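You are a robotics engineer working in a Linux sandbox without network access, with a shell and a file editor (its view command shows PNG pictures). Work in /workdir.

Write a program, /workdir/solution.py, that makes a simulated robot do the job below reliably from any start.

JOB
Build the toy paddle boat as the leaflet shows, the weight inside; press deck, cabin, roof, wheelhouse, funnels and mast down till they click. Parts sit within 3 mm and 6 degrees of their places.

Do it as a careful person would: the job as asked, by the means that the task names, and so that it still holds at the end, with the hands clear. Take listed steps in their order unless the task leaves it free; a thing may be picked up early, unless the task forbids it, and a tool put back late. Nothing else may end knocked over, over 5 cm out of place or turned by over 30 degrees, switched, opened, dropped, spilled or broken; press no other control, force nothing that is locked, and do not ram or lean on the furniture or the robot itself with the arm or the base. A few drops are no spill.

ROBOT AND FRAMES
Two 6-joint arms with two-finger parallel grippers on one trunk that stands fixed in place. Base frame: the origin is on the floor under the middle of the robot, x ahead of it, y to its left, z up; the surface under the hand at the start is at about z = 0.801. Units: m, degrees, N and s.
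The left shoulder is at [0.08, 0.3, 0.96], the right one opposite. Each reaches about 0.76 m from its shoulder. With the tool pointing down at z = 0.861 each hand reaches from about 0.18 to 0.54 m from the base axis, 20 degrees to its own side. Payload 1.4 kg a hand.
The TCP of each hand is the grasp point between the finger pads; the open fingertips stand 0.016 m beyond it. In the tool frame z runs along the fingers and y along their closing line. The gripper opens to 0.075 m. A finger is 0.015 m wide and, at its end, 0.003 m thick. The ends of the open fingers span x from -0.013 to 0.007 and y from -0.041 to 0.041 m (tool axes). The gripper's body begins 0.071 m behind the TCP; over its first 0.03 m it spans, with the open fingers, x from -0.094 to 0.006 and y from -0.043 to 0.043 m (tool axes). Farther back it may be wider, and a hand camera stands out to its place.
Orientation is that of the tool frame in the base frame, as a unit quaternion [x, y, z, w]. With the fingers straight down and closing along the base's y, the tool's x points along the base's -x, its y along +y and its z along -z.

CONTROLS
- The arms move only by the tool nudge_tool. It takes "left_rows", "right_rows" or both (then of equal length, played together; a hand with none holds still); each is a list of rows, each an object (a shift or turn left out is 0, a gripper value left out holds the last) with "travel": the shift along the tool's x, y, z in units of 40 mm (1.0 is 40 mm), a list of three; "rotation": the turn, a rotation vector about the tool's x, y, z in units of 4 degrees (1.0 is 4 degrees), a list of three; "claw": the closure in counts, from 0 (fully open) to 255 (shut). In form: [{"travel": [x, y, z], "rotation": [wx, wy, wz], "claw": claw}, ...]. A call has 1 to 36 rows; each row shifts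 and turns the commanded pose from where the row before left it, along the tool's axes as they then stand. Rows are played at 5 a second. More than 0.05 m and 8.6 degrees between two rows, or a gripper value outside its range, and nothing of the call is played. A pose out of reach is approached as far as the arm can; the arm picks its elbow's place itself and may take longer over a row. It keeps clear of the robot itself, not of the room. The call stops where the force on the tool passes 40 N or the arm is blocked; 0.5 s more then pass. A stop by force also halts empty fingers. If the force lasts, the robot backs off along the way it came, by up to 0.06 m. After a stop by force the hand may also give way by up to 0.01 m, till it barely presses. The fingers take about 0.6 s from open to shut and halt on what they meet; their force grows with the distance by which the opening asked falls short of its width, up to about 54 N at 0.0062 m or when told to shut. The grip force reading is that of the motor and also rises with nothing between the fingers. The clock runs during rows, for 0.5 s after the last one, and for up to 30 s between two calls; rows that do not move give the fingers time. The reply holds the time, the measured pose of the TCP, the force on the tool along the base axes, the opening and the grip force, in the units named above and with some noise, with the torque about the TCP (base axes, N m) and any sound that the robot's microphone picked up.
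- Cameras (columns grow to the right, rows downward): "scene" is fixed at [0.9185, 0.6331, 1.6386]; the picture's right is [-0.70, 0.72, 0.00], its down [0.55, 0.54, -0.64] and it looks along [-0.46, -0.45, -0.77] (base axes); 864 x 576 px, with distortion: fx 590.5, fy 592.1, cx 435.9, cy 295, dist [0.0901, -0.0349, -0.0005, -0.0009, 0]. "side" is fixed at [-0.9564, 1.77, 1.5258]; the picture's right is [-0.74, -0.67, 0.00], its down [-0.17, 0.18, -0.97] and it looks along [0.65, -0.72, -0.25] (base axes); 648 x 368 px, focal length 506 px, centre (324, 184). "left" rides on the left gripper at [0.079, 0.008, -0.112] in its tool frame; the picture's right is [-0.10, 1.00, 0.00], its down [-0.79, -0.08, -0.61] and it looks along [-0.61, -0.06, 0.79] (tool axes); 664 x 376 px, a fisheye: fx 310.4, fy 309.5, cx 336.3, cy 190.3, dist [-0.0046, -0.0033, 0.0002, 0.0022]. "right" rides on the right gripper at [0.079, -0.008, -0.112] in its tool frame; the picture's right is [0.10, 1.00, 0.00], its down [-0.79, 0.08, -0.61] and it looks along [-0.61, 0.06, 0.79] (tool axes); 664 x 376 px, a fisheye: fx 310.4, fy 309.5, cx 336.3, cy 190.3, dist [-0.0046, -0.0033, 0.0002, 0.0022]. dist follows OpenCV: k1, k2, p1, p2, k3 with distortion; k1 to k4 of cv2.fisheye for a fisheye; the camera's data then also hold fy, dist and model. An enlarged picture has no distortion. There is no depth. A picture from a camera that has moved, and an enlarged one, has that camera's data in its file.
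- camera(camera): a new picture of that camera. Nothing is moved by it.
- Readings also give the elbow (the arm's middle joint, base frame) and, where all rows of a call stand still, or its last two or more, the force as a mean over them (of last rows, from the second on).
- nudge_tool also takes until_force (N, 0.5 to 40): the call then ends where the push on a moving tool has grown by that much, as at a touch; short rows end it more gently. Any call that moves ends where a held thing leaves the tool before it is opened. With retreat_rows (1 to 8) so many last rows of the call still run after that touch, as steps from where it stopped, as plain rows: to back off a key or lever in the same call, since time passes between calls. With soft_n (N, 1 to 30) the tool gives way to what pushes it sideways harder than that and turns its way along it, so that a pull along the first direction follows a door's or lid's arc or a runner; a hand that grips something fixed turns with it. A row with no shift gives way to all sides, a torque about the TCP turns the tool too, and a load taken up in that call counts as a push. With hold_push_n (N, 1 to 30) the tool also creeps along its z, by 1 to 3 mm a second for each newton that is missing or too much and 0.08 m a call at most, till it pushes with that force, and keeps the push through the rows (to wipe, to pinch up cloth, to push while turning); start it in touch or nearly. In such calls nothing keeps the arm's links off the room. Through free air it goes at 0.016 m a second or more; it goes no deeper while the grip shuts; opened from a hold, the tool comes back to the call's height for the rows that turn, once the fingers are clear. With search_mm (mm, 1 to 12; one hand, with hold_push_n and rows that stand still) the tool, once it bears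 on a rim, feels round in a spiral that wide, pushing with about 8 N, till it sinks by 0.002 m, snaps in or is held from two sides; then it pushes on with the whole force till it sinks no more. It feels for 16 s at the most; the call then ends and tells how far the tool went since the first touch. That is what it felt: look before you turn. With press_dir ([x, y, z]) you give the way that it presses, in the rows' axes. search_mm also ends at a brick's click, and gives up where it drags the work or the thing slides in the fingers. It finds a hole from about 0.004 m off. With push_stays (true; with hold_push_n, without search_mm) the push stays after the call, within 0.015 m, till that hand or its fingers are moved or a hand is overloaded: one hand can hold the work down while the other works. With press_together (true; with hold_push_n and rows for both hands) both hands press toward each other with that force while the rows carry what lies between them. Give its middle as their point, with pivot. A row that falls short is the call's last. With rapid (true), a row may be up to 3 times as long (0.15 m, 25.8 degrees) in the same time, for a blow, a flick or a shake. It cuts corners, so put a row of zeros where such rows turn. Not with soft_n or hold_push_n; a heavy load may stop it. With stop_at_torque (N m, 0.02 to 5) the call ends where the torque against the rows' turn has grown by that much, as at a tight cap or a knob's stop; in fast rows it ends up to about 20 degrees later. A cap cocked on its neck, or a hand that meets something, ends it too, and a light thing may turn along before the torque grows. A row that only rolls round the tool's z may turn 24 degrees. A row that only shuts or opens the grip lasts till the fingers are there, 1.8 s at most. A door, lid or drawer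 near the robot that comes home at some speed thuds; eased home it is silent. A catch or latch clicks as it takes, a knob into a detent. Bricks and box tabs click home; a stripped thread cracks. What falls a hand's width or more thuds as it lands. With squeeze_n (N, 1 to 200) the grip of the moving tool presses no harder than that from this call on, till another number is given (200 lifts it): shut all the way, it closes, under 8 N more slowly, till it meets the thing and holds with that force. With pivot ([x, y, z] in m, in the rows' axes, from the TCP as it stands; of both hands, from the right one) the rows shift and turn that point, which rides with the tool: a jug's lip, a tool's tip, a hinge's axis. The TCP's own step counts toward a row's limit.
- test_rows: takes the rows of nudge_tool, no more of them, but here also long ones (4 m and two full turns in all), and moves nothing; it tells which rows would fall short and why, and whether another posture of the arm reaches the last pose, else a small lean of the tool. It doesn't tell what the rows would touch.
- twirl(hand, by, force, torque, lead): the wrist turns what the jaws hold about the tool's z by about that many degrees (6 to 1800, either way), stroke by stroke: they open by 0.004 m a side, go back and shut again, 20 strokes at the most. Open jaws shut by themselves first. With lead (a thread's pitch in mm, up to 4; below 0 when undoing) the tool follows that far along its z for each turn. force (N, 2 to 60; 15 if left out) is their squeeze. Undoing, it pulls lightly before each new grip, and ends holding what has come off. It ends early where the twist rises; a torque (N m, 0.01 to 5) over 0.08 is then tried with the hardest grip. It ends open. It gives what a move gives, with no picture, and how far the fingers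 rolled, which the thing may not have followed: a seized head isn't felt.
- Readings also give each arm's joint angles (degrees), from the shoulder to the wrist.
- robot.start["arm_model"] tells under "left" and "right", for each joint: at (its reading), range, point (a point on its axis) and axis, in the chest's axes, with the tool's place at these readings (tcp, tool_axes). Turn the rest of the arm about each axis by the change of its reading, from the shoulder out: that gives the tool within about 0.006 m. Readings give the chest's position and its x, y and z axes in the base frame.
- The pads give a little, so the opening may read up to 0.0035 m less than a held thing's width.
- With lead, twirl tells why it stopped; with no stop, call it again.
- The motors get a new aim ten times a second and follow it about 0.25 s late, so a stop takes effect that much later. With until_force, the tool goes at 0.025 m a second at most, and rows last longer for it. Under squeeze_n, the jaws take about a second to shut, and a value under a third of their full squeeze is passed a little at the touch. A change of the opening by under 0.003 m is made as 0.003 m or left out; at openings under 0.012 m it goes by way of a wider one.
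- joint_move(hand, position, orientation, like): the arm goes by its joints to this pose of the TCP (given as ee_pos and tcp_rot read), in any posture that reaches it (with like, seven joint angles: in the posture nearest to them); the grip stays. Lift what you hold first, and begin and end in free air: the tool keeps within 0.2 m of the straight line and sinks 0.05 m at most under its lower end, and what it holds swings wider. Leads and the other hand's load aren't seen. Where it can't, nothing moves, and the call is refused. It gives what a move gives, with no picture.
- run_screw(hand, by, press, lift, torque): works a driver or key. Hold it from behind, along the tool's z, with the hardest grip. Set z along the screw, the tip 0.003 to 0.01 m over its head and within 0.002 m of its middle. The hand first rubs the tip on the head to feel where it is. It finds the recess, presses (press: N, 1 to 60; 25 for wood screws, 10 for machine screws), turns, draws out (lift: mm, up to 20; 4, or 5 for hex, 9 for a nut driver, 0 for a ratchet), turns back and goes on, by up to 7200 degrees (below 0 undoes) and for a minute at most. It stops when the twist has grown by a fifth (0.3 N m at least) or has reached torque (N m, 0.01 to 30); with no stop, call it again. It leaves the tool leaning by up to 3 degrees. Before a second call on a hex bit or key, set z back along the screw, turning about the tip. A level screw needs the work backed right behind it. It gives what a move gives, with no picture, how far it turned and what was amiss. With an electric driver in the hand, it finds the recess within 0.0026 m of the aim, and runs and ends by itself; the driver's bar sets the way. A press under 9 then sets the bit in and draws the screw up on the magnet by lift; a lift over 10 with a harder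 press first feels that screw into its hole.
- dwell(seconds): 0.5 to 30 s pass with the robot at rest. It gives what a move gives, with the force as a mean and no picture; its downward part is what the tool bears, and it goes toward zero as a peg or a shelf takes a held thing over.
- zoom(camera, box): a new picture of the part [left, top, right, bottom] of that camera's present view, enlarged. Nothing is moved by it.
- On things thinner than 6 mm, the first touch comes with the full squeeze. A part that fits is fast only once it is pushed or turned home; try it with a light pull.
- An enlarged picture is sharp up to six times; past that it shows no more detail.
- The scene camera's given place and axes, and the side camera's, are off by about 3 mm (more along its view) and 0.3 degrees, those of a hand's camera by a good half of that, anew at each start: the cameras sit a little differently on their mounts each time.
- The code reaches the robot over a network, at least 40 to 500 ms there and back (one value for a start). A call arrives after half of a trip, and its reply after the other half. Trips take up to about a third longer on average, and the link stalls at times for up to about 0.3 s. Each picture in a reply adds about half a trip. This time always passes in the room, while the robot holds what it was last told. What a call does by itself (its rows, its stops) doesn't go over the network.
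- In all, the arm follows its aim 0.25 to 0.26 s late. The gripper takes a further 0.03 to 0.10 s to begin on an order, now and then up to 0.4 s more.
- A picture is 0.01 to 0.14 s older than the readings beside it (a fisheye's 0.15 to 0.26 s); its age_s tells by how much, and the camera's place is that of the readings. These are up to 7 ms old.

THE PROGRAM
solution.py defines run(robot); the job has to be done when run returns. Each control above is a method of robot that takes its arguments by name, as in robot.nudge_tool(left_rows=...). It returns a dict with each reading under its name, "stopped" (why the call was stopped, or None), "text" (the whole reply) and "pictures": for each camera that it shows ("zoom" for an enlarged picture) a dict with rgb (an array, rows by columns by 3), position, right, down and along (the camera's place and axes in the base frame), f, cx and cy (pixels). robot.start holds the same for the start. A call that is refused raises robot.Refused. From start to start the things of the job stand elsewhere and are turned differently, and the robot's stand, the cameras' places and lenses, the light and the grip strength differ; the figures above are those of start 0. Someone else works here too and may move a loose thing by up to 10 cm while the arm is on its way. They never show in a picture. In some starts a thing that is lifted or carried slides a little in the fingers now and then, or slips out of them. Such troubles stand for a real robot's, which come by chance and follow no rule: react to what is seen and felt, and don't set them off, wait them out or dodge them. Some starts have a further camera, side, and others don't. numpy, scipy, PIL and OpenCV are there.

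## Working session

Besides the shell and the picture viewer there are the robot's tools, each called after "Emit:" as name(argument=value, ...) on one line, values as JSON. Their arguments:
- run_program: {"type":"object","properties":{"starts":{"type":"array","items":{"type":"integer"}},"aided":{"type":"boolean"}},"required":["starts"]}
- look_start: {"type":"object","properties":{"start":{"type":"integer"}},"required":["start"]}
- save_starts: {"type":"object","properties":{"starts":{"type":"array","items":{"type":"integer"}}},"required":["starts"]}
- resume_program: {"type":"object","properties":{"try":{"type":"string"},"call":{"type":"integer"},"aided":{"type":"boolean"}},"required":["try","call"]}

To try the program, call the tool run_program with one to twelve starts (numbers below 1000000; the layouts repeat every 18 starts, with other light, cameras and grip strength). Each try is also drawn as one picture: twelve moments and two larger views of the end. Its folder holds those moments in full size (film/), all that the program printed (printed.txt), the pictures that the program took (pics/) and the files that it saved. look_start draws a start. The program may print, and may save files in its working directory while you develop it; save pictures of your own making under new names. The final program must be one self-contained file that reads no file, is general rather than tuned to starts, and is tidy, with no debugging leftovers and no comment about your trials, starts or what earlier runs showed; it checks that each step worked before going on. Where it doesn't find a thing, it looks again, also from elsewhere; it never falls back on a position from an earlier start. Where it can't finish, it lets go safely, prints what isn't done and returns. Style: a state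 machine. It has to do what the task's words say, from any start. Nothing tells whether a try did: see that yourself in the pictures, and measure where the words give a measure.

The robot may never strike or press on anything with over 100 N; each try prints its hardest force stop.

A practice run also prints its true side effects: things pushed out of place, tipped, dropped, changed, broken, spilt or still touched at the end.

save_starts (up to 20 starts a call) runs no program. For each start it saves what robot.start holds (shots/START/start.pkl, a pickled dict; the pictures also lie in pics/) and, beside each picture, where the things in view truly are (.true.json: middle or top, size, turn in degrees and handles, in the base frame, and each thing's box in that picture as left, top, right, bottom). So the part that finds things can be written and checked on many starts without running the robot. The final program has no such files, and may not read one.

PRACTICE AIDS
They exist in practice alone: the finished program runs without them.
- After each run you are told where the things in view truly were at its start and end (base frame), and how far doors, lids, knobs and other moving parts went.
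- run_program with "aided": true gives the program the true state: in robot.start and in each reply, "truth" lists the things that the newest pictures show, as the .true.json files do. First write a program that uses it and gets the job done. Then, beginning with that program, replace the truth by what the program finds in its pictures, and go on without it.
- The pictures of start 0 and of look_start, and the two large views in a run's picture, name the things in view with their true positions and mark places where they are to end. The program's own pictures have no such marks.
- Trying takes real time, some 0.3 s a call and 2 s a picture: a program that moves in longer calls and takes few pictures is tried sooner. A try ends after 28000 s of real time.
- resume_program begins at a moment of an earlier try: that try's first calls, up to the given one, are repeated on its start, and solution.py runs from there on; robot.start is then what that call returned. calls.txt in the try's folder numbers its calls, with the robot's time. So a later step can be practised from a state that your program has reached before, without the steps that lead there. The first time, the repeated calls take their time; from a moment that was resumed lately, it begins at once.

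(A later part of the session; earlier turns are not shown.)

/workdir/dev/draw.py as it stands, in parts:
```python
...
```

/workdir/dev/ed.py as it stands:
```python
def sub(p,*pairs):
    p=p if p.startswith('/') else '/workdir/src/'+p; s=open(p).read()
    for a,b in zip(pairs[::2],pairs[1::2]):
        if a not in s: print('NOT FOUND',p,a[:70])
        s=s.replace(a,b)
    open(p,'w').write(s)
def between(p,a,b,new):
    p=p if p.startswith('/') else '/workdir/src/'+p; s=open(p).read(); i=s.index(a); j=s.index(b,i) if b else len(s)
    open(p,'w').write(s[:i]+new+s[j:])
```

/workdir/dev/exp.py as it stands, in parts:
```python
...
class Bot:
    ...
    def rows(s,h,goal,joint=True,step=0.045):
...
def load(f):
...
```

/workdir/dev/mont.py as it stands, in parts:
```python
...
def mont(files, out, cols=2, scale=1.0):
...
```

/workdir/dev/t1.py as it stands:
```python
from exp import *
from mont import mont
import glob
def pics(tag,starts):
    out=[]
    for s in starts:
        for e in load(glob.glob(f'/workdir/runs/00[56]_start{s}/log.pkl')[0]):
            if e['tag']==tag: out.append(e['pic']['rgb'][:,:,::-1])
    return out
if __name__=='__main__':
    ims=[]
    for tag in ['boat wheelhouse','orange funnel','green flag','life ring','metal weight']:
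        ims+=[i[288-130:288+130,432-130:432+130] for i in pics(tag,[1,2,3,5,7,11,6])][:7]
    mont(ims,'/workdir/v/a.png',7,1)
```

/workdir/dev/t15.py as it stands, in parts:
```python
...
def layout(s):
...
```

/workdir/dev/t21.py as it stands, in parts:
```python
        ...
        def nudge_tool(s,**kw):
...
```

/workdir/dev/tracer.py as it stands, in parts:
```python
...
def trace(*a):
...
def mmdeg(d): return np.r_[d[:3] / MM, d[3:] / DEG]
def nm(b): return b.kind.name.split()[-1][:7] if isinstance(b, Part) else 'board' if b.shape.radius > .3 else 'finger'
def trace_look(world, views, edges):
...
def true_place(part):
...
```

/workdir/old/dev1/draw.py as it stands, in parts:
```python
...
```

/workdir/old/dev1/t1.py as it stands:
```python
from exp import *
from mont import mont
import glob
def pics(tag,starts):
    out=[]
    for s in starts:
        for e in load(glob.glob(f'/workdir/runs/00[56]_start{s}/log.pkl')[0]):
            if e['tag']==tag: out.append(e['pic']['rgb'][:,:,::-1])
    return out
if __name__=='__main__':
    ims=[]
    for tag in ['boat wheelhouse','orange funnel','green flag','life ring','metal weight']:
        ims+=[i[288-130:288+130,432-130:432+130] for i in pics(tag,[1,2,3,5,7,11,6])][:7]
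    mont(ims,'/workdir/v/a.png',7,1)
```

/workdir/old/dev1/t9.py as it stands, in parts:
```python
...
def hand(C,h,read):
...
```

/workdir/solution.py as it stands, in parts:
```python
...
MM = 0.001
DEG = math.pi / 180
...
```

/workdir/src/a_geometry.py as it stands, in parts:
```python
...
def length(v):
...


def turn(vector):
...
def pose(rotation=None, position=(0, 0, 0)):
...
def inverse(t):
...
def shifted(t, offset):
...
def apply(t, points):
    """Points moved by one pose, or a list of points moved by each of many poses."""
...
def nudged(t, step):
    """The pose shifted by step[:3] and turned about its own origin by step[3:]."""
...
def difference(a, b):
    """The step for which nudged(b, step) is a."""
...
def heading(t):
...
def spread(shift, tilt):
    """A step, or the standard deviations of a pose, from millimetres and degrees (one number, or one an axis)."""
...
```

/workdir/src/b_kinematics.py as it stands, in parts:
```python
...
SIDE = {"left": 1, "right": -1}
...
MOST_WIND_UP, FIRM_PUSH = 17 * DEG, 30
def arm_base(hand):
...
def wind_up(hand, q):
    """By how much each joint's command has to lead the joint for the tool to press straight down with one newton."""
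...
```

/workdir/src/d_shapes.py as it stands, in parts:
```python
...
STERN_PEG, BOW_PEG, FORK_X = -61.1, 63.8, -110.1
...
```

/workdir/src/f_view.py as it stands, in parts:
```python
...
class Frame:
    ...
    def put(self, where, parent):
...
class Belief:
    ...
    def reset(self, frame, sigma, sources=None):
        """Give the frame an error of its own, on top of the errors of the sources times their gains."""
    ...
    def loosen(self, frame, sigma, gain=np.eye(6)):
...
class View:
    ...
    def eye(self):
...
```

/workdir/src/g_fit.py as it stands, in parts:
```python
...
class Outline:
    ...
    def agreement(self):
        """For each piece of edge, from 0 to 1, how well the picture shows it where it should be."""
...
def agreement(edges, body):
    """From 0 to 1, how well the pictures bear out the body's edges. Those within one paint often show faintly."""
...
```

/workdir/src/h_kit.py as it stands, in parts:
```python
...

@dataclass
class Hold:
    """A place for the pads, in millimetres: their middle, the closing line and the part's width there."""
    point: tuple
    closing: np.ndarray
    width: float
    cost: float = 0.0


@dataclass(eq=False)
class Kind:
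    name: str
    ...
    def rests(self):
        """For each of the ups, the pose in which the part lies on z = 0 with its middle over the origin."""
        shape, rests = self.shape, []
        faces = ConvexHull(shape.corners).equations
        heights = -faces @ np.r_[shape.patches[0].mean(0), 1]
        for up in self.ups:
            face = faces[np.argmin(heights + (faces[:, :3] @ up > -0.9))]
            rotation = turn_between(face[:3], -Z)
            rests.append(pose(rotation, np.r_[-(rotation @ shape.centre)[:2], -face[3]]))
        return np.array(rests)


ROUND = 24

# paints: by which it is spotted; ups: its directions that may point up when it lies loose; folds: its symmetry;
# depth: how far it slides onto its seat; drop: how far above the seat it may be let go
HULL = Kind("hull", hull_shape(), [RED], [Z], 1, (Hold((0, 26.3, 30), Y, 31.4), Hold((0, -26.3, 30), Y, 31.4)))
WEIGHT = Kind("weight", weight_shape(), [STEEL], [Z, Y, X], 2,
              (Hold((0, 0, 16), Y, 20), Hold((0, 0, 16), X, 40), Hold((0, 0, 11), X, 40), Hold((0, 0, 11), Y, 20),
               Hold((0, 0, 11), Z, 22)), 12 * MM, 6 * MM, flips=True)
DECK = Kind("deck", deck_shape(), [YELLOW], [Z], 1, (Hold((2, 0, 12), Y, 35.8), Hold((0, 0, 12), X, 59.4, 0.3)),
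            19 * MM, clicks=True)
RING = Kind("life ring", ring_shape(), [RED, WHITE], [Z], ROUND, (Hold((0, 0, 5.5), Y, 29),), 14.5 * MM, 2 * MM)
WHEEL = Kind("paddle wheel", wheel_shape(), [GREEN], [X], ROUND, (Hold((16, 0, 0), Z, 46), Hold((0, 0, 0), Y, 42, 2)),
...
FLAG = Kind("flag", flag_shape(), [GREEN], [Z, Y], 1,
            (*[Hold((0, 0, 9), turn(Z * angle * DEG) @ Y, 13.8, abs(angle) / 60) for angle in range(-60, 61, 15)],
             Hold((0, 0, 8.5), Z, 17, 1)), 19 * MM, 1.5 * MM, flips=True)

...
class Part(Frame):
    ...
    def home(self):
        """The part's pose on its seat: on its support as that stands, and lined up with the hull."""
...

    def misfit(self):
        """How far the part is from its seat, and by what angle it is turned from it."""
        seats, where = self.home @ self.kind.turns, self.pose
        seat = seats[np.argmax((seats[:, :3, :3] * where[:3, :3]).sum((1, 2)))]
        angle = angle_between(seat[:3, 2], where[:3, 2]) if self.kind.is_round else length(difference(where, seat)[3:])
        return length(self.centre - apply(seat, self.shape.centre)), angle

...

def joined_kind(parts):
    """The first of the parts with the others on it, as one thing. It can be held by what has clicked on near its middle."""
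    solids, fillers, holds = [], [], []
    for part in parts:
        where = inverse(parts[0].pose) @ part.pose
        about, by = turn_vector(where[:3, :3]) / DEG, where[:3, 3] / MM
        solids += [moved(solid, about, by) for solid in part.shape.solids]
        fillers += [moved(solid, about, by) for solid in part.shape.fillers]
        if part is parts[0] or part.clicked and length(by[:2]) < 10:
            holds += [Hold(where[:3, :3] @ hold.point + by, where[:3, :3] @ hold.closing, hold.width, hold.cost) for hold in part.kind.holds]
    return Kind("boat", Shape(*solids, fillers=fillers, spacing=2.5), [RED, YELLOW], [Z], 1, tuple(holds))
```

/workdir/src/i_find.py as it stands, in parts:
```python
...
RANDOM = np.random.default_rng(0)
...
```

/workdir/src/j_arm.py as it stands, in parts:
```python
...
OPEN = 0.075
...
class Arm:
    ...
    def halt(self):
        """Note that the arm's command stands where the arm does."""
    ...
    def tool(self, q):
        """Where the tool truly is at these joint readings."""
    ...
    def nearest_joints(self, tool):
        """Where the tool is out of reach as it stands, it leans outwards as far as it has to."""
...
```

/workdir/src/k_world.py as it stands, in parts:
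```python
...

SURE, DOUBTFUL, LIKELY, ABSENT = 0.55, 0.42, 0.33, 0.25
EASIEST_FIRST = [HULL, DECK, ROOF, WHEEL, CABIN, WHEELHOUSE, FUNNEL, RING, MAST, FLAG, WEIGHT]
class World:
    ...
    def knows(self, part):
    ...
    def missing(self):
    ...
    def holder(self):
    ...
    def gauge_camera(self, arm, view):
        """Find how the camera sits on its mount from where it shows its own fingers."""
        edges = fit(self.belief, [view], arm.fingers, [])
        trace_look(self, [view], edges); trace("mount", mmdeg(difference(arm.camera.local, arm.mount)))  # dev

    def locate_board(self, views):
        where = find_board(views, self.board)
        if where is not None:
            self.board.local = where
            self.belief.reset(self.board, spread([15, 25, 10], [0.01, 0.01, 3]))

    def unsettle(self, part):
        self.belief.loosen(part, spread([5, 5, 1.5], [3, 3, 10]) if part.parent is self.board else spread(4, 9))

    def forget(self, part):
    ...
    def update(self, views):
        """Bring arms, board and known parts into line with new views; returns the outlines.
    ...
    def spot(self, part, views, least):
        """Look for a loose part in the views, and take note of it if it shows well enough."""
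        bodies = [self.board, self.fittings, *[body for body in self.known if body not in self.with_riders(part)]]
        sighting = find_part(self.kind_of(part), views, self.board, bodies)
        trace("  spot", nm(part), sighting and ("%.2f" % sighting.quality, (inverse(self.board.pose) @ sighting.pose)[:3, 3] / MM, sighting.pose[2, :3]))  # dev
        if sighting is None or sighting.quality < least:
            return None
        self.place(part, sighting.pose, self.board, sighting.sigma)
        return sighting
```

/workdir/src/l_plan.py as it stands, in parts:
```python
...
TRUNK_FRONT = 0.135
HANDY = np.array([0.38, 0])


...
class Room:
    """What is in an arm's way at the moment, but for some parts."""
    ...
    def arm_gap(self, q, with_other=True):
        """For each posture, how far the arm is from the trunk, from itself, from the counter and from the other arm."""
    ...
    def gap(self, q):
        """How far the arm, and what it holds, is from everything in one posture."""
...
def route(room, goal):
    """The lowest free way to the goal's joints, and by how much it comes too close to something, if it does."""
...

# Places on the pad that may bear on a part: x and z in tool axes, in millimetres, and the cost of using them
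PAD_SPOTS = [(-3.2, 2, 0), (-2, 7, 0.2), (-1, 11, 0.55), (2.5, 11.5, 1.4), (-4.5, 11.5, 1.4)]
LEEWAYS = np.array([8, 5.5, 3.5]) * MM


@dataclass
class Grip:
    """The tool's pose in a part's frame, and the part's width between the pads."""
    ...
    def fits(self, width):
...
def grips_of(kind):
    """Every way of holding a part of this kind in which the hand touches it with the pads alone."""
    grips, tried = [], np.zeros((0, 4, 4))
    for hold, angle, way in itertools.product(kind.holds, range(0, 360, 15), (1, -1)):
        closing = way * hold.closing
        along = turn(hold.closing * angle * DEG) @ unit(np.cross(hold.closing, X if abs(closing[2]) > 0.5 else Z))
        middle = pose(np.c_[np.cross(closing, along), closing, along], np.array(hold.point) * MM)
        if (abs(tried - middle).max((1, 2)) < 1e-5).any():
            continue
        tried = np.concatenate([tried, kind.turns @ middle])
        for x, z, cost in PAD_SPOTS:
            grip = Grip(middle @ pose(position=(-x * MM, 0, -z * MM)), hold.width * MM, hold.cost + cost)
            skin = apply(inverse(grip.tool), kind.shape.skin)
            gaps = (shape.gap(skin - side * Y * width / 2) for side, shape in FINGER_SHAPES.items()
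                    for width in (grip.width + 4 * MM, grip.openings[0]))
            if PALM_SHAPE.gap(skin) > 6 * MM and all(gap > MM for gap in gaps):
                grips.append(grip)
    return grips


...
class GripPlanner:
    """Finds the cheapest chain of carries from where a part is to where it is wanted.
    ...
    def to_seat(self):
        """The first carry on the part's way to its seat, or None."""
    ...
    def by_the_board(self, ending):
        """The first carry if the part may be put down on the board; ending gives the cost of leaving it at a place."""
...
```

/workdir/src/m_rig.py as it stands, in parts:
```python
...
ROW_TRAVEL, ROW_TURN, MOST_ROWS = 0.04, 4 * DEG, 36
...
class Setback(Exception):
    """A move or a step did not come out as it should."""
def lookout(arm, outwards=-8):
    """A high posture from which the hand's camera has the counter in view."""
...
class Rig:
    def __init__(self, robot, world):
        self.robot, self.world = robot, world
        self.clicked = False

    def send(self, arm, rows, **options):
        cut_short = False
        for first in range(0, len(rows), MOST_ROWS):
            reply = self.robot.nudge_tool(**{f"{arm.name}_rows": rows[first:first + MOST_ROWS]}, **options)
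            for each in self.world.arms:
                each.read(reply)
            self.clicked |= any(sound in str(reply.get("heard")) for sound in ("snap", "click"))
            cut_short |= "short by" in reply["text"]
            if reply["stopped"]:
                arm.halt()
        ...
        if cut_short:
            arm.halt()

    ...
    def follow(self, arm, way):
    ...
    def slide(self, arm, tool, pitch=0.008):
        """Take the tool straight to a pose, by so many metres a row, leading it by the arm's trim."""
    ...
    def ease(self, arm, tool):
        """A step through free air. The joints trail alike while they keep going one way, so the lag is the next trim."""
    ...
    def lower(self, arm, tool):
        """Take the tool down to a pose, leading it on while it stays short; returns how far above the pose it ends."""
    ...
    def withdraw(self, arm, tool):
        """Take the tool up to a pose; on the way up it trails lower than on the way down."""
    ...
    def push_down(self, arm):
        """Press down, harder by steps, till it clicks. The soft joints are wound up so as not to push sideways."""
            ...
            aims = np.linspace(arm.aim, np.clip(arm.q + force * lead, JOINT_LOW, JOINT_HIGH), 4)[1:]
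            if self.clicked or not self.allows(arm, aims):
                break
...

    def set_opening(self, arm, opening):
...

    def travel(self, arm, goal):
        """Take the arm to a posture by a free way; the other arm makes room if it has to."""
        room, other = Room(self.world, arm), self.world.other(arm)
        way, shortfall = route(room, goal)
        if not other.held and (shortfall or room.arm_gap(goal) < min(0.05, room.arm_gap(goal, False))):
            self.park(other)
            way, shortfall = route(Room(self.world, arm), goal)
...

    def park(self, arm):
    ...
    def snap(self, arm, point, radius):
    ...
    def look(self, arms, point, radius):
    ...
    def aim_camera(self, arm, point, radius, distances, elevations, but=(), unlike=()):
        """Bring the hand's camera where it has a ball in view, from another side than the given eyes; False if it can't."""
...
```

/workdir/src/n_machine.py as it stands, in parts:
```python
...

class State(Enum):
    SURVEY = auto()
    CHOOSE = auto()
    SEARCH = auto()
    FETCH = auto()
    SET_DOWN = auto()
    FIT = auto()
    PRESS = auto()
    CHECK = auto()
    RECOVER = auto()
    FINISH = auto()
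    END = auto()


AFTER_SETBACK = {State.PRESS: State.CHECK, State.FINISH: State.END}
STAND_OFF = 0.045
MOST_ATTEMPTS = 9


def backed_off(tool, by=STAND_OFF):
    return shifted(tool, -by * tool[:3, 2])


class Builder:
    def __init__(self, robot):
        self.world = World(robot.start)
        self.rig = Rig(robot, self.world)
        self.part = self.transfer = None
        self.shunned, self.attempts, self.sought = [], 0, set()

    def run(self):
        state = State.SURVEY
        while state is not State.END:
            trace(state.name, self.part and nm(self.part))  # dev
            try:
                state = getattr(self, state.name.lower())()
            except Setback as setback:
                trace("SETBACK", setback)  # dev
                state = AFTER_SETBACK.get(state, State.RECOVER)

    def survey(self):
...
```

```bash
cd /workdir/dev && cat old.py | head -30; cat > t24.py <<'EOF'
from old import *
import sys
ims=[]
for s,key in [(10,'flag'),(1,'flag'),(2,'flag'),(12,'flag')]:
    import glob
    L=pickle.load(open(glob.glob('/workdir/runs/00[56]_start%d/log.pkl'%s)[0],'rb'))
    for r in L:
        if key in str(r.get('tag')):
            print(s,r.keys()); break
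    for r in L:
        if key in str(r.get('tag')):
            p=r['pic'] if 'pic' in r else r
            ims.append(cv2.resize(p['rgb'][:,:,::-1],(400,400)))
print(len(ims)); mont(ims[:12],'/workdir/v/a.png',4)
EOF
timeout 100 python t24.py
```

```text
"""the early survey logs with the present classes"""
import os; os.environ['OPENBLAS_NUM_THREADS']='1'
from t1 import *
from draw import *
from j_arm import *
STARTS=[0,1,2,3,4,5,6,7,8,9,10,11,12,16,17]
def survey(s):
    return pickle.load(open(f'/workdir/shots/{s}/start.pkl','rb')),[e for e in load(glob.glob(f'/workdir/runs/00[56]_start{s}/log.pkl')[0]) if e['tag']=='survey']
10 dict_keys(['cam', 'tag', 'pic', 'box', 'read', 'truth'])Traceback (most recent call last):
  File "/workdir/dev/t24.py", line 13, in <module>
    ims.append(cv2.resize(p['rgb'][:,:,::-1],(400,400)))
                          ~^^^^^^^
KeyError: 'rgb'
```

```bash
cd /workdir/dev && sed -i "s/L=pickle.load(open(glob.glob('\/workdir\/runs\/00\[56\]_start%d\/log.pkl'%s)\[0\],'rb'))/L=load(glob.glob('\/workdir\/runs\/00[56]_start%d\/log.pkl'%s)[0])/" t24.py && timeout 100 python t24.py
```

```text
10 dict_keys(['cam', 'tag', 'pic', 'box', 'read', 'truth'])
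1 dict_keys(['cam', 'tag', 'pic', 'box', 'read', 'truth'])
2 dict_keys(['cam', 'tag', 'pic', 'box', 'read', 'truth'])
12 dict_keys(['cam', 'tag', 'pic', 'box', 'read', 'truth'])
4
```

View /workdir/v/a.png

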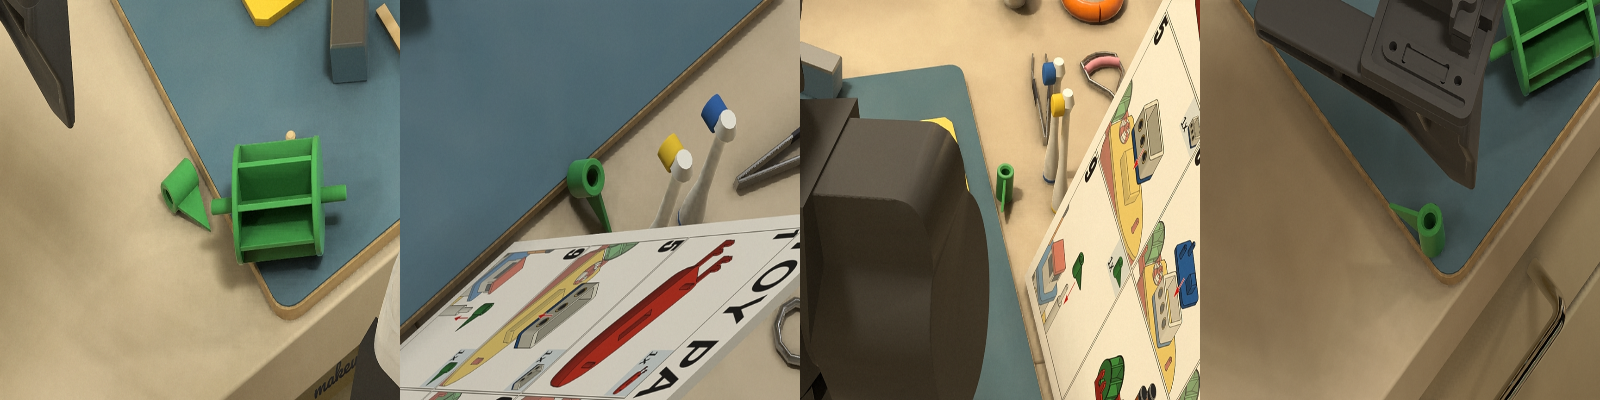

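```bash
cd /workdir/dev && cat > /tmp/e.py <<'EOF'
from ed import *
sub('l_plan.py','''# Places on the pad that may bear on a part: x and z in tool axes, in millimetres, and the cost of using them
PAD_SPOTS = [(-3.2, 2, 0), (-2, 7, 0.2), (-1, 11, 0.55), (2.5, 11.5, 1.4), (-4.5, 11.5, 1.4)]
''','','for x, z, cost in PAD_SPOTS:','for x, z, cost in hold.spots:')
sub('h_kit.py','''@dataclass
class Hold:''','''# Places on the pad that may bear on a part: x and z in tool axes, in millimetres, and the cost of using them
PAD_SPOTS = ((-3.2, 2, 0), (-2, 7, 0.2), (-1, 11, 0.55), (2.5, 11.5, 1.4), (-4.5, 11.5, 1.4))
TIP_SPOTS = ((-0.3, 12.3, 2), (3.8, 12, 2), (-5.3, 12, 2))


@dataclass
class Hold:''','''    cost: float = 0.0


@dataclass(eq=False)''','''    cost: float = 0.0
    spots: tuple = PAD_SPOTS


@dataclass(eq=False)''','''for angle in range(-60, 61, 15)],
''','''for angle in range(-60, 61, 20)],
             *[Hold((0, 0, 8.5), turn(Z * angle * DEG) @ Y, 13.8, 1, TIP_SPOTS) for angle in (-58, 58)],
''')
EOF
PYTHONPATH=. python /tmp/e.py
cat > t25.py <<'EOF'
from t15 import *
for s in map(int,sys.argv[1:]):
    for y in (None,-.16,-.08,0,.1):
        w=layout(s); tot=0; line=''
        if y is not None:
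            loc=w.hull.local.copy(); h=heading(loc); loc[:3,:3]=turn(Z*np.sign(h)*math.pi/2); loc[0,3]=-.07; loc[1,3]=y-w.board.pose[1,3]; w.hull.local=loc
        for part in w.parts[1:]:
            if part.parent:
                near=[p for p in w.parts[1:] if p.parent is w.board and p is not part and HULL.shape.gap(apply(inverse(w.hull.pose)@p.pose,p.shape.skin))<.01]
                for p in near: p.put(p.pose,None)
                g=GripPlanner(w,part,[]); t=g.to_seat(); c=min(g.result[0],20)-4; tot+=c; line+=' %4.1f'%c
                for p in near: p.put(p.pose,w.board)
            part.local,part.parent=part.seat,part.support
        print(s,y,w.hull.pose[:2,3]*1000,line,'= %.0f'%tot,flush=True)
EOF
export OMP_NUM_THREADS=1; (timeout 500 python t25.py 0 7 9 > /tmp/a.txt 2>&1 &) ; timeout 60 python t15.py 10; timeout 400 python t25.py 8 15 11; sleep 15; cat /tmp/a.txt
```

```text
{'hull': 40, 'deck': 81, 'roof': 305, 'paddle wheel': 129, 'cabin': 460, 'wheelhouse': 180, 'funnel': 370, 'life ring': 120, 'mast': 90, 'flag': 900, 'weight': 420} 1.4213171005249023
10 d0.37 funnel 6.6:Rw19/20>75 funnel 5.5:Rw19/28>60 flag inf:
8 None [545.5 -73.7]   1.8  9.6  3.4  0.9  2.4  2.5  1.7  3.9  5.9  3.5  6.7 = 42
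8 -0.16 [ 441.8 -156.6]   1.8  8.1  3.3  0.8  2.0  1.6  0.4  3.9 16.0  0.5  5.2 = 44
8 -0.08 [445.7 -76.7]   1.6  7.2  2.7 16.0  2.1  1.7  0.7  4.0 16.0  0.7  4.7 = 57
8 0 [449.5   3.3]  16.0  6.6  1.9 16.0  2.3  2.4  1.2  3.9  7.1  2.0  0.9 = 60
8 0.1 [454.2 103.1]  16.0  9.0  1.2  1.5  3.1  4.7  3.2  3.9  5.6  5.0  0.2 = 53
15 None [482.8 -22.3]   1.5  3.8  2.8  2.2  2.2  2.0  1.1  6.6  7.9  1.5  2.0 = 33
15 -0.16 [ 401.5 -152.3]   2.1  4.0  3.0  4.7  0.3  1.4 16.0  6.0  5.7  0.4  2.3 = 46
15 -0.08 [409.6 -72.7]   1.6  2.0  2.4  2.2  0.4  1.5  0.9  6.2  6.0  0.6  0.7 = 25
15 0 [417.7   6.9]   1.6  1.6  1.2  1.3  0.7  1.8  0.8  6.4  6.1  1.7  0.5 = 24
15 0.1 [427.8 106.4]   1.6  1.5  3.2  0.9  1.6  4.5  2.7  6.5  6.6  4.5  0.2 = 34
11 None [ 465.3 -107.1]   2.5  5.1  1.2  1.2  0.5  0.8  0.5  8.3  6.3  0.5  0.6 = 27
11 -0.16 [ 389.5 -158.2]   1.7  2.7  1.2  0.9  0.3  0.6  0.3  9.9  6.1  0.4  0.6 = 25
11 -0.08 [391.5 -78.3]   0.8  1.4 16.0  0.7  0.4  0.6  0.4  7.7  5.7  0.4  0.6 = 35
11 0 [393.5   1.7]   0.6  1.1 16.0  0.7  0.5  0.8  0.5  6.0  6.4  0.6 16.0 = 49
11 0.1 [395.9 101.7]   0.6  1.0  1.2 16.0  2.0  3.5  1.6  5.9  6.0  0.8 16.0 = 54
0 None [585.6  73. ]   1.6  2.6  2.4  3.1  5.8 13.2  4.9  8.2  7.2  5.0  2.5 = 56
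0 -0.16 [ 464.2 -163.5]   2.6  5.3  1.2  1.3  2.3  3.8 16.0  9.8  6.1  0.4  4.3 = 53
0 -0.08 [459.9 -83.6]   1.6  2.0  1.2  0.9  2.4  3.6 16.0  7.3  6.1  0.5  2.5 = 44
0 0 [455.5  -3.8]   0.8  1.3 16.0  0.7  0.8  3.4 16.0  7.8  6.2  0.5  1.5 = 55
0 0.1 [450.1  96.1]   0.6  1.1  1.7 16.0  2.5  3.3  0.8  7.2  6.4  1.2  0.7 = 42
7 None [548.5 -88.9]   1.5  5.8  2.4  1.3  4.3  4.1  2.2  3.9  8.6  1.9  6.3 = 42
7 -0.16 [ 441.9 -162. ]  16.0  5.0  1.2  1.3  0.6  1.9 16.0  5.8  8.7  0.4  4.8 = 62
7 -0.08 [439.6 -82. ]  16.0  1.9  3.8  0.9  0.6  2.0 16.0  4.8 10.0  0.4  2.1 = 58
7 0 [437.3  -2. ]  16.0  1.3 16.0  0.7  0.7  2.1  0.7  3.8  8.7  0.5  1.4 = 52
7 0.1 [434.5  97.9]   0.9  1.0 16.0  0.7  1.4  3.3  1.0  4.3 10.1  1.2  0.7 = 41
9 None [ 493.4 -184.4]   0.6  6.6  3.0  2.6  0.7  1.7  0.5  7.0  6.2  0.5  1.8 = 31
9 -0.16 [ 420.9 -153.4]   2.4  4.6  2.3  1.3  0.5  1.6  0.4  7.6  5.9  0.4  1.8 = 29
9 -0.08 [428.6 -73.7]  16.0  2.2  1.2  0.9  0.6  1.7  0.6  5.8  6.1  0.4  7.1 = 43
9 0 [436.2   5.9]  16.0  2.4  1.2  0.8  0.7  1.8  0.7  7.3  6.1  0.6 16.0 = 54
9 0.1 [445.8 105.4]   0.8  2.6 16.0  0.8  1.9  4.4  1.9  8.0  7.0  1.2 16.0 = 61
```

```bash
cd /workdir/dev && cat > /tmp/e.py <<'EOF'
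from ed import *
sub('l_plan.py','HANDY = np.array([0.38, 0])\n','HANDY, EASY_REACH = np.array([0.38, -0.03]), 0.5\n')
open('/workdir/src/l_plan.py','a').write('''

def reach_to(point):
    return min(length((point - arm_base(name))[:2]) for name in SIDE)


def next_transfer(world, part, shunned):
    """The next carry towards seating a part: of the part, of a boat that stands too far off, or of what is in the way."""
    hull, held = world.hull, world.holder and world.holder.held
    far = reach_to(hull.pose[:3, 3])

    def nearer(place):
        return 30 * length(place[:2] - HANDY) if held or reach_to(place) < far - 0.03 else np.inf

    def aside(place):
        return 40 * sum(max(0.15 - length(place - body.centre), 0) for body in (part, hull))

    if held is hull or not held and far > EASY_REACH and len(shunned) < 3:
        transfer = GripPlanner(world, hull, shunned).by_the_board(nearer)
        if transfer or held:
            return transfer
    transfer = GripPlanner(world, part, shunned).to_seat() if held in (None, part) else None
    if held:
        return transfer or GripPlanner(world, held, shunned).by_the_board(aside)
    cost = transfer.cost if transfer else np.inf
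    for other in world.parts[1:] if cost > 4 * GripPlanner.REGRIP else []:
        near = min(length(other.centre - point) for point in (part.centre, part.home[:3, 3])) < 0.13
        if near and other.parent is world.board and other is not part:
            without = GripPlanner(world, part, shunned, other).to_seat()
            if without and without.cost + 1.5 * GripPlanner.REGRIP < cost:
                return GripPlanner(world, other, shunned).by_the_board(aside) or transfer
    return transfer
''')
sub('m_rig.py','self.clicked = False','self.clicks = 0','''            reply = self.robot.nudge_tool(**{f"{arm.name}_rows": rows[first:first + MOST_ROWS]}, **options)
''','''            try:
                reply = self.robot.nudge_tool(**{f"{arm.name}_rows": rows[first:first + MOST_ROWS]}, **options)
            except self.robot.Refused:
                arm.halt()
                raise
''','''            self.clicked |= any(sound in str(reply.get("heard")) for sound in ("snap", "click"))
''','''            heard = str(reply.get("heard"))
            self.clicks += heard.count("snap") + heard.count("click") - heard.count("pop")
''','if self.clicked or not','if self.clicks > 0 or not',
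'''        """Take the arm to a posture by a free way; the other arm makes room if it has to."""
        room, other = Room(self.world, arm), self.world.other(arm)
        way, shortfall = route(room, goal)
        if not other.held and (shortfall or room.arm_gap(goal) < min(0.05, room.arm_gap(goal, False))):
''','''        """Take the arm to a posture by a free way; the other arm makes room if it has to."""
        room, other = Room(self.world, arm), self.world.other(arm)
        way, shortfall = route(room, goal)
        if shortfall or arm.held is self.world.hull or room.arm_gap(goal) < min(0.05, room.arm_gap(goal, False)):
''')
between('n_machine.py','class State(Enum):',None,'''class State(Enum):
    SURVEY = auto()
    CHOOSE = auto()
    SEARCH = auto()
    FETCH = auto()
    SET_DOWN = auto()
    FIT = auto()
    PRESS = auto()
    CHECK = auto()
    RECOVER = auto()
    INSPECT = auto()
    GIVE_UP = auto()
    FINISH = auto()
    END = auto()


AFTER_SETBACK = {State.PRESS: State.CHECK, State.INSPECT: State.FINISH, State.GIVE_UP: State.FINISH, State.FINISH: State.END}
STAND_OFF = 0.045
MOST_ATTEMPTS, MOST_PRESSES, MOST_INSPECTIONS = 12, 3, 3


def backed_off(tool, by=STAND_OFF):
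    return shifted(tool, -by * tool[:3, 2])


class Builder:
    """Each state is the method of that name, and returns the next state."""

    def __init__(self, robot):
        self.world = World(robot.start)
        self.rig = Rig(robot, self.world)
        self.part = self.transfer = None
        self.attempts = self.inspections = 0
        self.shunned, self.eyes, self.sought = [], [], set()

    def run(self):
        state = State.SURVEY
        while state is not State.END:
            trace(state.name, self.part and nm(self.part))  # dev
            try:
                state = getattr(self, state.name.lower())()
            except (Setback, self.rig.robot.Refused) as setback:
                trace("SETBACK", setback)  # dev
                print(f"Setback: {setback}")
                state = AFTER_SETBACK.get(state, State.RECOVER)
        self.report()

    def survey(self):
        """Gauge the cameras, find the board and look along it for the parts."""
        world, rig = self.world, self.rig
        if not world.has_board:
            for arm in world.arms:
                rig.slide(arm, shifted(arm.hand.pose, Z * max(0, 1.0 - arm.hand.pose[2, 3])), 0.03)
                rig.follow(arm, np.linspace(arm.aim, lookout(arm, (-8, 20, -25)[self.attempts % 3]), 8)[1:])
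                world.gauge_camera(arm, rig.snap(arm, arm.hand.pose[:3, 3], 0.055))
            views = [rig.snap(arm, apply(arm.camera.pose, (0, -0.5, 1)), 2) for arm in world.arms]
            if not world.locate_board(views):
                raise Setback("the work board is not in view")
            self.spot_all(world.missing[:5], SURE)
        for y in (0.12, 0.37, -0.12, -0.37):
            self.look_over(apply(world.board.pose, (0, y, 0)), 0.18)
        self.spot_all(world.missing, SURE)
        self.confirm(world.missing)
        return State.CHOOSE

    def look_over(self, point, radius, distances=(0.3, 0.36, 0.45)):
        """Look down on a place, with an empty hand if possible and else with the nearer one; returns the outlines seen."""
        world, rig = self.world, self.rig
        for arm in sorted(world.arms, key=lambda arm: bool(arm.held) + length(point - arm_base(arm.name))):
            other = world.other(arm)
            if not other.held and length(other.hand.pose[:3, 3] - point) < 0.3:
                rig.park(other)
            seen_through = [part for part in world.known if radius > 0.1 or length(part.centre - point) < 0.01]
            if rig.aim_camera(arm, point, radius / 2, distances, (45, 57, 69), seen_through, [arm.camera.pose[:3, 3], point - X]):
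                return rig.look([arm], point, radius)
        return []

    def spot_all(self, parts, least):
        return [part for part in parts if self.world.spot(part, self.world.album, least)]

    def confirm(self, parts):
        """Take a close look at whatever may be one of these missing parts."""
        hints = self.spot_all(parts, HINT)
        for part in hints:
            self.world.forget(part)
        for part in hints:
            self.look_over(part.centre, part.shape.radius + 0.05, (0.22, 0.28, 0.36))
            self.spot_all([part], DOUBTFUL)

    def choose(self):
        """Take the leaflet's first open step, and plan the next carry for it."""
        world = self.world
        part = next((part for part in world.parts[1:] if not part.done), None)
        if part is None:
            return State.INSPECT
        if part is not self.part:
            self.part, self.shunned, self.attempts = part, [], 0
        self.attempts += 1
        if self.attempts > MOST_ATTEMPTS:
            return State.GIVE_UP
        self.sought -= {part, world.hull}
        if set(world.missing) - self.sought:
            return State.SEARCH
        transfer = next_transfer(world, part, self.shunned)
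        if transfer is None:
            world.forget(part)
            return State.GIVE_UP if world.holder else State.CHOOSE
        self.transfer = transfer
        trace("  PLAN", nm(transfer.part), transfer.arm.name, "cost %.1f width %.0f" % (transfer.cost, transfer.grip.width / MM), "to", nm(transfer.onto), np.degrees(np.arccos([-(T @ transfer.grasp)[2, 2] * .9999 for T in (transfer.part.pose, transfer.goal)])), np.array([transfer.opening_before, transfer.opening_after]) / MM)  # dev
        return self.carry() if world.holder else State.FETCH

    def carry(self):
        return State.SET_DOWN if self.transfer.onto is self.world.board else State.FIT

    def search(self):
        """Look for a missing part where it was last seen, then all along the board."""
        world = self.world
        part = next(part for part in world.missing if part not in self.sought)
        self.sought.add(part)
        world.album.clear()
        places = [apply(world.board.pose, (0, y + RANDOM.uniform(-0.03, 0.03), 0)) for y in np.linspace(-0.4, 0.4, 5)]
        for place in sorted(places, key=lambda place: length(place - part.centre)):
            self.look_over(place, 0.18)
            if not self.spot_all([part], SURE):
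                self.confirm([part])
            if world.knows(part):
                break
        else:
            self.spot_all([part], LIKELY)
        self.spot_all(world.missing, SURE)
        self.sought &= set(world.missing)
        return State.CHOOSE

    def fetch(self):
        """Come up to the part, looking at it twice on the way, grip it and lift it."""
        world, rig, transfer = self.world, self.rig, self.transfer
        arm, part = transfer.arm, transfer.part
        planned = part.pose @ transfer.grasp
        rig.set_opening(arm, transfer.opening_before)
        rig.travel(arm, arm.nearest_joints(backed_off(planned)))
        world.belief.loosen(part, spread([2, 2, 0.5], [1, 1, 3]))
        for margin, distances in ((0.06, (0.03, 0.018)), (0.025, (0.008, 0))):
            shown = agreement(rig.look([arm], part.centre, part.shape.radius + margin), part)
            if shown < SURE and part.parent in (world.board, None):
                world.spot(part, world.album[-1:], max(shown, LIKELY))
            if not world.knows(part) or part.kind.distance(part.pose, planned @ inverse(transfer.grasp), spread(12, 12)) > 1:
                trace("  MOVED", mmdeg(difference(part.pose @ transfer.grasp, planned)))  # dev
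                rig.withdraw(arm, backed_off(planned))
                return State.CHOOSE
            for distance in distances:
                rig.ease(arm, backed_off(part.pose @ transfer.grasp, distance))
        miss = difference(inverse(arm.hand.pose) @ part.pose @ transfer.grasp, np.eye(4))
        trace("  grasp miss", mmdeg(miss))  # dev
        self.shunned.append(planned)
        rig.set_opening(arm, 0)
        if not transfer.grip.fits(arm.width):
            raise Setback(f"the fingers missed the {part.kind.name}")
        arm.held = part
        in_hand = nudged(np.eye(4), miss * (1, 0, 1, 0, 1, 0)) @ inverse(transfer.grasp)
        world.place(part, arm.hand.pose @ in_hand, arm.hand, spread([1.5, 0.7, 1.5], 2.5))
        if part.presses and transfer.onto is part.support and part.is_near_seat(spread(5, 12)):
            self.eyes, rig.clicks = [arm], 0
            return State.PRESS
        rig.withdraw(arm, shifted(arm.hand.pose, Z * 0.035))
        return self.carry()

    def over(self, height):
        """The tool's pose with the held part so high above its goal."""
        if not self.world.knows(self.transfer.onto):
            raise Setback("the boat is not where it was")
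        return shifted(self.transfer.goal, Z * height) @ inverse(self.transfer.part.local)

    def let_go(self):
        transfer, arm = self.transfer, self.transfer.arm
        self.rig.set_opening(arm, transfer.opening_after)
        arm.held = None
        self.world.place(transfer.part, transfer.goal, transfer.onto, spread(1.5, 3))
        self.rig.withdraw(arm, backed_off(arm.hand.pose))

    def set_down(self):
        """Put the held part on a free place on the board."""
        rig, part, arm = self.rig, self.transfer.part, self.transfer.arm
        rig.travel(arm, arm.nearest_joints(self.over(0.025)))
        rig.look([arm], part.centre, 0.15)
        for height in (12, 4):
            rig.ease(arm, self.over(height * MM))
        rig.slide(arm, self.over(-2 * MM), 0.002)
        self.let_go()
        rig.look([arm], part.centre, part.shape.radius + 0.05)
        return State.CHOOSE

    def fit(self):
        """Line the held part up over its seat, watched by both hands' cameras, and slide it on."""
        world, rig, transfer = self.world, self.rig, self.transfer
        arm, part = transfer.arm, transfer.part
        kind, other = part.kind, world.other(arm)
        rig.travel(arm, arm.nearest_joints(self.over(kind.depth + 0.03)))
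        mouth, radius = transfer.goal[:3, 3] + Z * kind.depth, part.shape.radius + 0.025
        watched = rig.aim_camera(other, mouth + Z * 0.012, 0.012, (0.2, 0.26, 0.33, 0.42), (15, 25, 35, 50), [part], [arm.camera.pose[:3, 3]])
        self.eyes = [arm, other] if watched else [arm]
        world.belief.loosen(part, spread([2, 0.3, 2], [1, 4, 1]))
        rig.look(self.eyes, mouth, 0.12)
        for attempt in range(4):
            trace("  in hand", mmdeg(difference(part.local, inverse(transfer.grasp))))  # dev
            if kind.distance(part.local, inverse(transfer.grasp), spread(7, 9)) > 1:
                return State.CHOOSE
            for height in (18, 12):
                rig.ease(arm, self.over(kind.depth + height * MM))
            rig.look(self.eyes, mouth + Z * 0.015, radius)
            for height in (7, 3):
                rig.ease(arm, self.over(kind.depth + height * MM))
            rig.look(self.eyes, mouth + Z * 0.01, radius)
            miss = difference(part.pose, shifted(transfer.goal, Z * kind.depth))
            trace("  above", mmdeg(miss))  # dev
            if length(miss[:2]) < (1.3 + 0.4 * attempt) * MM and rig.lower(arm, self.over(kind.depth - 6 * MM)) < 3 * MM:
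                rig.clicks = 0
                rig.lower(arm, self.over(kind.drop or 3 * MM))
                trace("  down", mmdeg(difference(part.pose, transfer.goal)))  # dev
                return State.PRESS if kind.clicks else State.CHECK
            trace("  AGAIN", mmdeg(difference(part.pose, shifted(transfer.goal, Z * kind.depth))))  # dev
            rig.withdraw(arm, self.over(kind.depth + 0.03))
            world.belief.loosen(part, spread(1, 2))
        self.shunned.append(self.over(kind.drop))
        raise Setback(f"the {kind.name} does not go onto its seat")

    def press(self):
        """Press the held part down till it clicks."""
        world, rig, arm = self.world, self.rig, self.transfer.arm
        self.part.presses += 1
        room, wound = Room(world, arm), arm.q + FIRM_PUSH * wind_up(arm.name, arm.q)
        if room.arm_gap(wound) < min(0.03, room.arm_gap(wound, False)):
            rig.park(world.other(arm))
            self.eyes = [arm]
        rig.push_down(arm)
        return State.CHECK

    def check(self):
        """Let go, and see whether the part sits as it should."""
        part = self.part
        self.let_go()
        part.clicked = self.rig.clicks > 0 and part.kind.clicks
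        edges = self.rig.look(self.eyes, part.centre, part.shape.radius + 0.04)
        trace("  CHECKED", nm(part), part.clicked, "%.2f" % agreement(edges, part), mmdeg(difference(part.pose, self.transfer.goal)), true_place(part))  # dev
        seated = self.world.knows(part) and agreement(edges, part) > LIKELY and part.is_near_seat(SEATED)
        part.done = part.clicked or seated and (part.presses >= MOST_PRESSES or not part.kind.clicks)
        if part.clicked:
            self.world.place(part, self.transfer.goal, part.support, spread(0.4, 0.7))
        return State.CHOOSE

    def recover(self):
        """Draw the hand back from whatever it met, and see whether it still holds its part."""
        world, rig = self.world, self.rig
        self.attempts += 1
        if self.attempts > MOST_ATTEMPTS:
            return State.GIVE_UP
        if self.transfer is None:
            return State.SURVEY
        arm, grip, part = self.transfer.arm, self.transfer.grip, self.transfer.part
        rig.send(arm, [{}] * 3)
        if arm.held and grip.fits(arm.width):
            rig.withdraw(arm, shifted(arm.hand.pose, Z * 0.02))
            return State.CHOOSE
        if arm.held:
            arm.held = None
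            world.forget(part)
        rig.set_opening(arm, self.transfer.opening_before)
        rig.withdraw(arm, backed_off(arm.hand.pose))
        return State.CHOOSE

    def inspect(self):
        """Look over both ends of the finished boat; a part that has left its seat is an open step again."""
        world = self.world
        self.inspections += 1
        loose = [part for part in world.parts[2:] if not part.clicked]
        for part in loose:
            part.done = False
            world.belief.loosen(part, spread(1, 2))
        for x in (BOW_PEG, STERN_PEG):
            self.look_over(apply(world.hull.pose, (x * MM, 0, 0.07)), 0.09, (0.22, 0.28, 0.36))
        for part in loose:
            part.done = part.parent is part.support and part.is_near_seat(1.2 * SEATED)
            trace("  INSPECTED", nm(part), part.done, true_place(part))  # dev
        return State.FINISH if all(part.done for part in loose) or self.inspections >= MOST_INSPECTIONS else State.CHOOSE

    def give_up(self):
        """Put down what is still held: on a free place if one is in reach, else on whatever lies under it."""
        world, arm = self.world, self.world.holder
        self.transfer = arm and GripPlanner(world, arm.held, []).by_the_board(lambda place: 0)
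        if self.transfer:
            self.set_down()
        return State.FINISH

    def finish(self):
        """Take the hands clear."""
        for arm in self.world.arms:
            if arm.held:
                self.rig.unload(arm)
        for arm in self.world.arms if self.world.has_board else []:
            self.rig.park(arm)
        return State.END

    def report(self):
        parts = self.world.parts[1:]
        faults = [f"the {part.kind.name} is not on its seat" for part in parts if not part.done]
        faults += [f"the {part.kind.name} was not heard to click" for part in parts if part.done and part.kind.clicks > part.clicked]
        print(f"Not done: {'; '.join(faults)}." if faults else "The boat is built.")


def run(robot):
    Builder(robot).run()
''')
sub('m_rig.py','''    def travel(self, arm, goal):''','''    def unload(self, arm):
        """Lower what the hand holds till it rests on something, and let go of it."""
        for _ in range(60):
            goal = shifted(arm.tool(arm.target), -Z * 6 * MM)
            self.slide(arm, goal)
            if (arm.hand.pose - goal)[2, 3] > 5 * MM:
                break
        self.set_opening(arm, min(arm.width + 0.012, OPEN))
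        part, arm.held = arm.held, None
        self.world.place(part, part.pose, self.world.board, spread(5, 10))
        self.withdraw(arm, shifted(arm.hand.pose, Z * 0.05))

    def travel(self, arm, goal):''')
sub('k_world.py','SURE, DOUBTFUL, LIKELY, ABSENT = 0.55, 0.42, 0.33, 0.25','SURE, DOUBTFUL, LIKELY, ABSENT, HINT = 0.55, 0.42, 0.33, 0.25, 0.2',
'''            self.belief.reset(self.board, spread([15, 25, 10], [0.01, 0.01, 3]))
''','''            self.belief.reset(self.board, spread([15, 25, 10], [0.01, 0.01, 3]))
            self.update(views)
        return self.has_board
''','''        edges = fit(self.belief, [view], arm.fingers, [])
        trace_look(self, [view], edges); trace(''','''        fit(self.belief, [view], arm.fingers, [])
        trace_look(self, [view], []); trace(''','''        self.place(part, sighting.pose, self.board, sighting.sigma)''','''        self.place(part, part.kind.nearest(sighting.pose, part.pose), self.board, sighting.sigma)''')
between('h_kit.py','    def misfit(self):','def joined_kind','''    def is_near_seat(self, tolerance):
        return self.kind.distance(self.pose, self.home, tolerance) < 1


''')
sub('h_kit.py','''        return np.array(rests)
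''','''        return np.array(rests)

    def nearest(self, where, other):
        """Of the poses in which the part is just as in the first, the one that is turned least from the other."""
        poses = where @ self.turns
        where = poses[np.argmax((poses[:, :3, :3] * other[:3, :3]).sum((1, 2)))]
        return where @ pose(turn(Z * self.is_round * heading(inverse(where) @ other)))

    def distance(self, where, other, tolerance):
        """By how many times the tolerance a part in one pose is shifted or turned from a part in the other."""
        middle = pose(position=self.shape.centre)
        step = difference(self.nearest(where, other) @ middle, other @ middle) / tolerance
        return max(length(step[:3]), length(step[3:]))
''','ROUND = 24\n','ROUND = 24\nSEATED = spread(2.2, 4)\n')
EOF
PYTHONPATH=. python /tmp/e.py; cd .. && python dev/build.py dev && cat src/g_fit.py
```

```text
2328 lines
from f_view import *  # build: drop


# ----------------------------------------------------------------------------
# Fitting the edges of the models to pictures
# ----------------------------------------------------------------------------

FINEST_REACH, LEAST_FIRST_REACH, NEAR = 0.5 * MM, 4 * MM, 0.36


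class Outline:
    """The edges of one body that should show in one view, and where the picture has them."""

    def __init__(self, view, body, bodies):
        self.view, self.body = view, body
        shape = body.shape
        eye = apply(inverse(body.pose), view.eye)
        facing = (shape.normals @ eye > shape.offsets)[shape.edge_faces]
        self.index = np.flatnonzero((facing[:, 0] != facing[:, 1]) | (facing[:, 0] & shape.edge_sharp))
        pixels, depth, across, run = self.place()
        keep = np.flatnonzero(view.holds(pixels, 4) & (depth > 0.03))
        if len(keep):
            covered = np.cumsum(run[keep])
            keep = keep[np.diff(covered // max(3, covered[-1] / 200), prepend=0) > 0]
            pixels, aside = pixels[keep], 0.4 * across[keep]
            reach, paint = view.cast(np.vstack([pixels - aside, pixels + aside]), bodies)
            reach, paint = reach.reshape(2, -1), paint.reshape(2, -1)
            shown = reach.max(0) > depth[keep] - MM
            keep, self.paints, self.behind = keep[shown], paint[:, shown], (reach > reach[::-1])[:, shown]
            self.paints[self.paints == STEEL] = MIRROR
            self.border = (self.paints[0] != self.paints[1]) | (self.paints[0] == MIRROR)
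        self.index = self.index[keep]

    def place(self):
        """Pixel, depth, unit normal and length in pixels of each piece of edge."""
        where, shape = self.body.pose, self.body.shape
        self.points = apply(where, shape.edge_points[self.index])
        ends = self.points + shape.edge_runs[self.index] @ where[:3, :3].T
        (pixels, ends), (depth, _) = self.view.project(np.stack([self.points, ends]))
        return pixels, depth, unit(ends - pixels)[:, ::-1] * (1, -1), np.linalg.norm(ends - pixels, axis=1)

    def match(self, reach):
        """Look across each piece of edge, up to reach metres, for the step in colour that suits it best."""
        view = self.view
        pixels, depth, across, _ = self.place()
        self.scale = view.focal / depth
        span = max(reach * self.scale.mean(), 2.0)
        stride = max(1.0, span / 20)
        count = int(span / stride) + 5
        steps = np.arange(-count, count + 1) * stride
        line = pixels[:, None] + steps[:, None] * across[:, None]
        strip = np.concatenate([line + k * across[:, None, ::-1] * (1, -1) for k in (-1.5, 0, 1.5)])
        colours = cv2.remap(view.rgb, strip.astype(np.float32), None, cv2.INTER_LINEAR, borderMode=cv2.BORDER_REPLICATE)
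        colours = colours.reshape(3, len(pixels), -1, 3).mean(0, dtype=np.float32)
        slope, steps = np.linalg.norm(colours[:, 3:-1] - colours[:, 1:-3], axis=2), steps[3:-3]
        before, here, after = slope[:, :-2], slope[:, 1:-1], slope[:, 2:]
        floor = 4 + 0.04 * colours[:, 3:-3].max(2)
        codes = colour_codes(colours * view.gain)
        codes = np.array([[codes[:, :-6], codes[:, 6:]], [codes[:, 1:-5], codes[:, 5:-1]]])
        like, swapped = (LIKENESS[paints[..., None], codes] for paints in (self.paints, self.paints[::-1]))
        fits = 0.1 + 0.9 * np.maximum(like, 0.7 * (self.behind & self.border)[..., None] * (1 - swapped)).max(0)
        merit = here**2 / (here**2 + floor**2) * fits.prod(0) * ((here >= before) & (here > after))
        nearness = 1 / (1 + (steps / span) ** 2)
        best = (np.arange(len(pixels)), np.argmax(merit * nearness**2 * here**0.3, 1))
        before, here, after = before[best], here[best], after[best]
        peak = np.clip((after - before) / np.maximum(4 * here - 2 * (before + after), 1e-6), -1, 1)
        self.found = pixels + (steps[best[1]] + stride * peak)[:, None] * across
        self.across, self.merit, self.span = across, merit[best], span
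        self.trust = self.merit * np.where(self.border, 1, (self.paints[0] != BLACK) * (0.4 if reach < 2.5 * MM else 0.05))

    def derivative(self, belief):
        """The slots of the frames that move these edges in the picture, and how far each step moves each piece."""
        _, depth, across, _ = self.place()
        camera = self.view.frame.pose
        local = apply(inverse(camera), self.points)
        pull = np.c_[across, -(across * local[:, :2]).sum(1) / depth] @ camera[:3, :3].T
        carriers, holders = self.body.lineage(), self.view.frame.lineage()
        slots, columns = [], []
        for frame in carriers + holders:
            sign = (frame in carriers) - (frame in holders)
            if sign and frame in belief.slots:
                axes = np.eye(3) if frame.parent is None else frame.parent.pose[:3, :3]
                columns += [sign * pull @ axes, sign * np.cross(self.points - frame.pose[:3, 3], pull) @ axes]
                slots.append(belief.slots[frame])
        return np.concatenate(slots), np.hstack(columns)

    def doubt(self, belief):
        """How far the edges may lie from where they are believed, in metres."""
        slots, derivative = self.derivative(belief)
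        return math.sqrt((derivative @ belief.covariance[np.ix_(slots, slots)] * derivative).sum(1).mean())

    def misses(self):
        return ((self.place()[0] - self.found) * self.across).sum(1)

    def agreement(self):
        """For each piece of edge, from 0 to 1, how well the picture shows it where it should be."""
        slack = np.maximum(0.9, 0.35 * MM * self.scale)
        return self.merit * np.exp(-0.5 * (self.misses() / slack) ** 2)


def fit(belief, views, targets, bodies):
    """Move the belief's frames till the targets' edges lie on the pictures' edges; returns the outlines."""
    stiffness = np.linalg.inv(belief.covariance)
    system, total, reaches, edges, widest = stiffness, np.zeros(len(stiffness)), {}, [], math.inf
    for stage in range(12):
        if stage > 2 and widest < 1.5 * FINEST_REACH:
            break
        if stage < 2 or widest > 2 * MM:
            edges = [Outline(view, body, bodies) for view in views for body in targets]
            edges = [outline for outline in edges if len(outline.index) >= 4]
        widest = 0
        for outline in edges:
            key = outline.view, outline.body
            reaches[key] = reaches.get(key) or max(2.5 * outline.doubt(belief), LEAST_FIRST_REACH)
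            reach = max(reaches[key] * 0.55**stage, FINEST_REACH)
            outline.match(reach)
            widest = max(widest, reach)
        for tolerance in (0.8, 0.35):
            system, slope = stiffness.copy(), stiffness @ total
            for outline in edges:
                miss, (slots, derivative) = outline.misses(), outline.derivative(belief)
                noise = ((0.15 * outline.span / outline.scale) ** 2 + (0.1 * MM) ** 2) * (1 + len(miss) / 20)
                weight = outline.trust / (1 + (miss / (tolerance * outline.span)) ** 2) ** 2 / noise
                system[np.ix_(slots, slots)] += derivative.T @ (derivative * weight[:, None])
                slope[slots] += derivative.T @ (miss / outline.scale * weight)
            step = np.linalg.solve(system, -slope)
            total += step
            for frame, slot in belief.slots.items():
                frame.move(step[slot])
    covariance = np.linalg.inv(system)
    belief.covariance = (covariance + covariance.T) / 2
    return edges


def showing(edges, body):
    """How many pieces of the body's border should show from near by."""
    return sum(outline.border.sum() for outline in edges if outline.body is body and length(outline.view.eye - body.centre) < NEAR)


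def agreement(edges, body):
    """From 0 to 1, how well the pictures bear out the body's edges. Those within one paint often show faintly."""
    found, expected = 0, 4
    for outline in edges:
        if outline.body is body:
            found += outline.agreement() @ np.where(outline.border, 1, 0.6)
            expected += np.where(outline.border, 1, 0.35).sum()
    return found / expected
```

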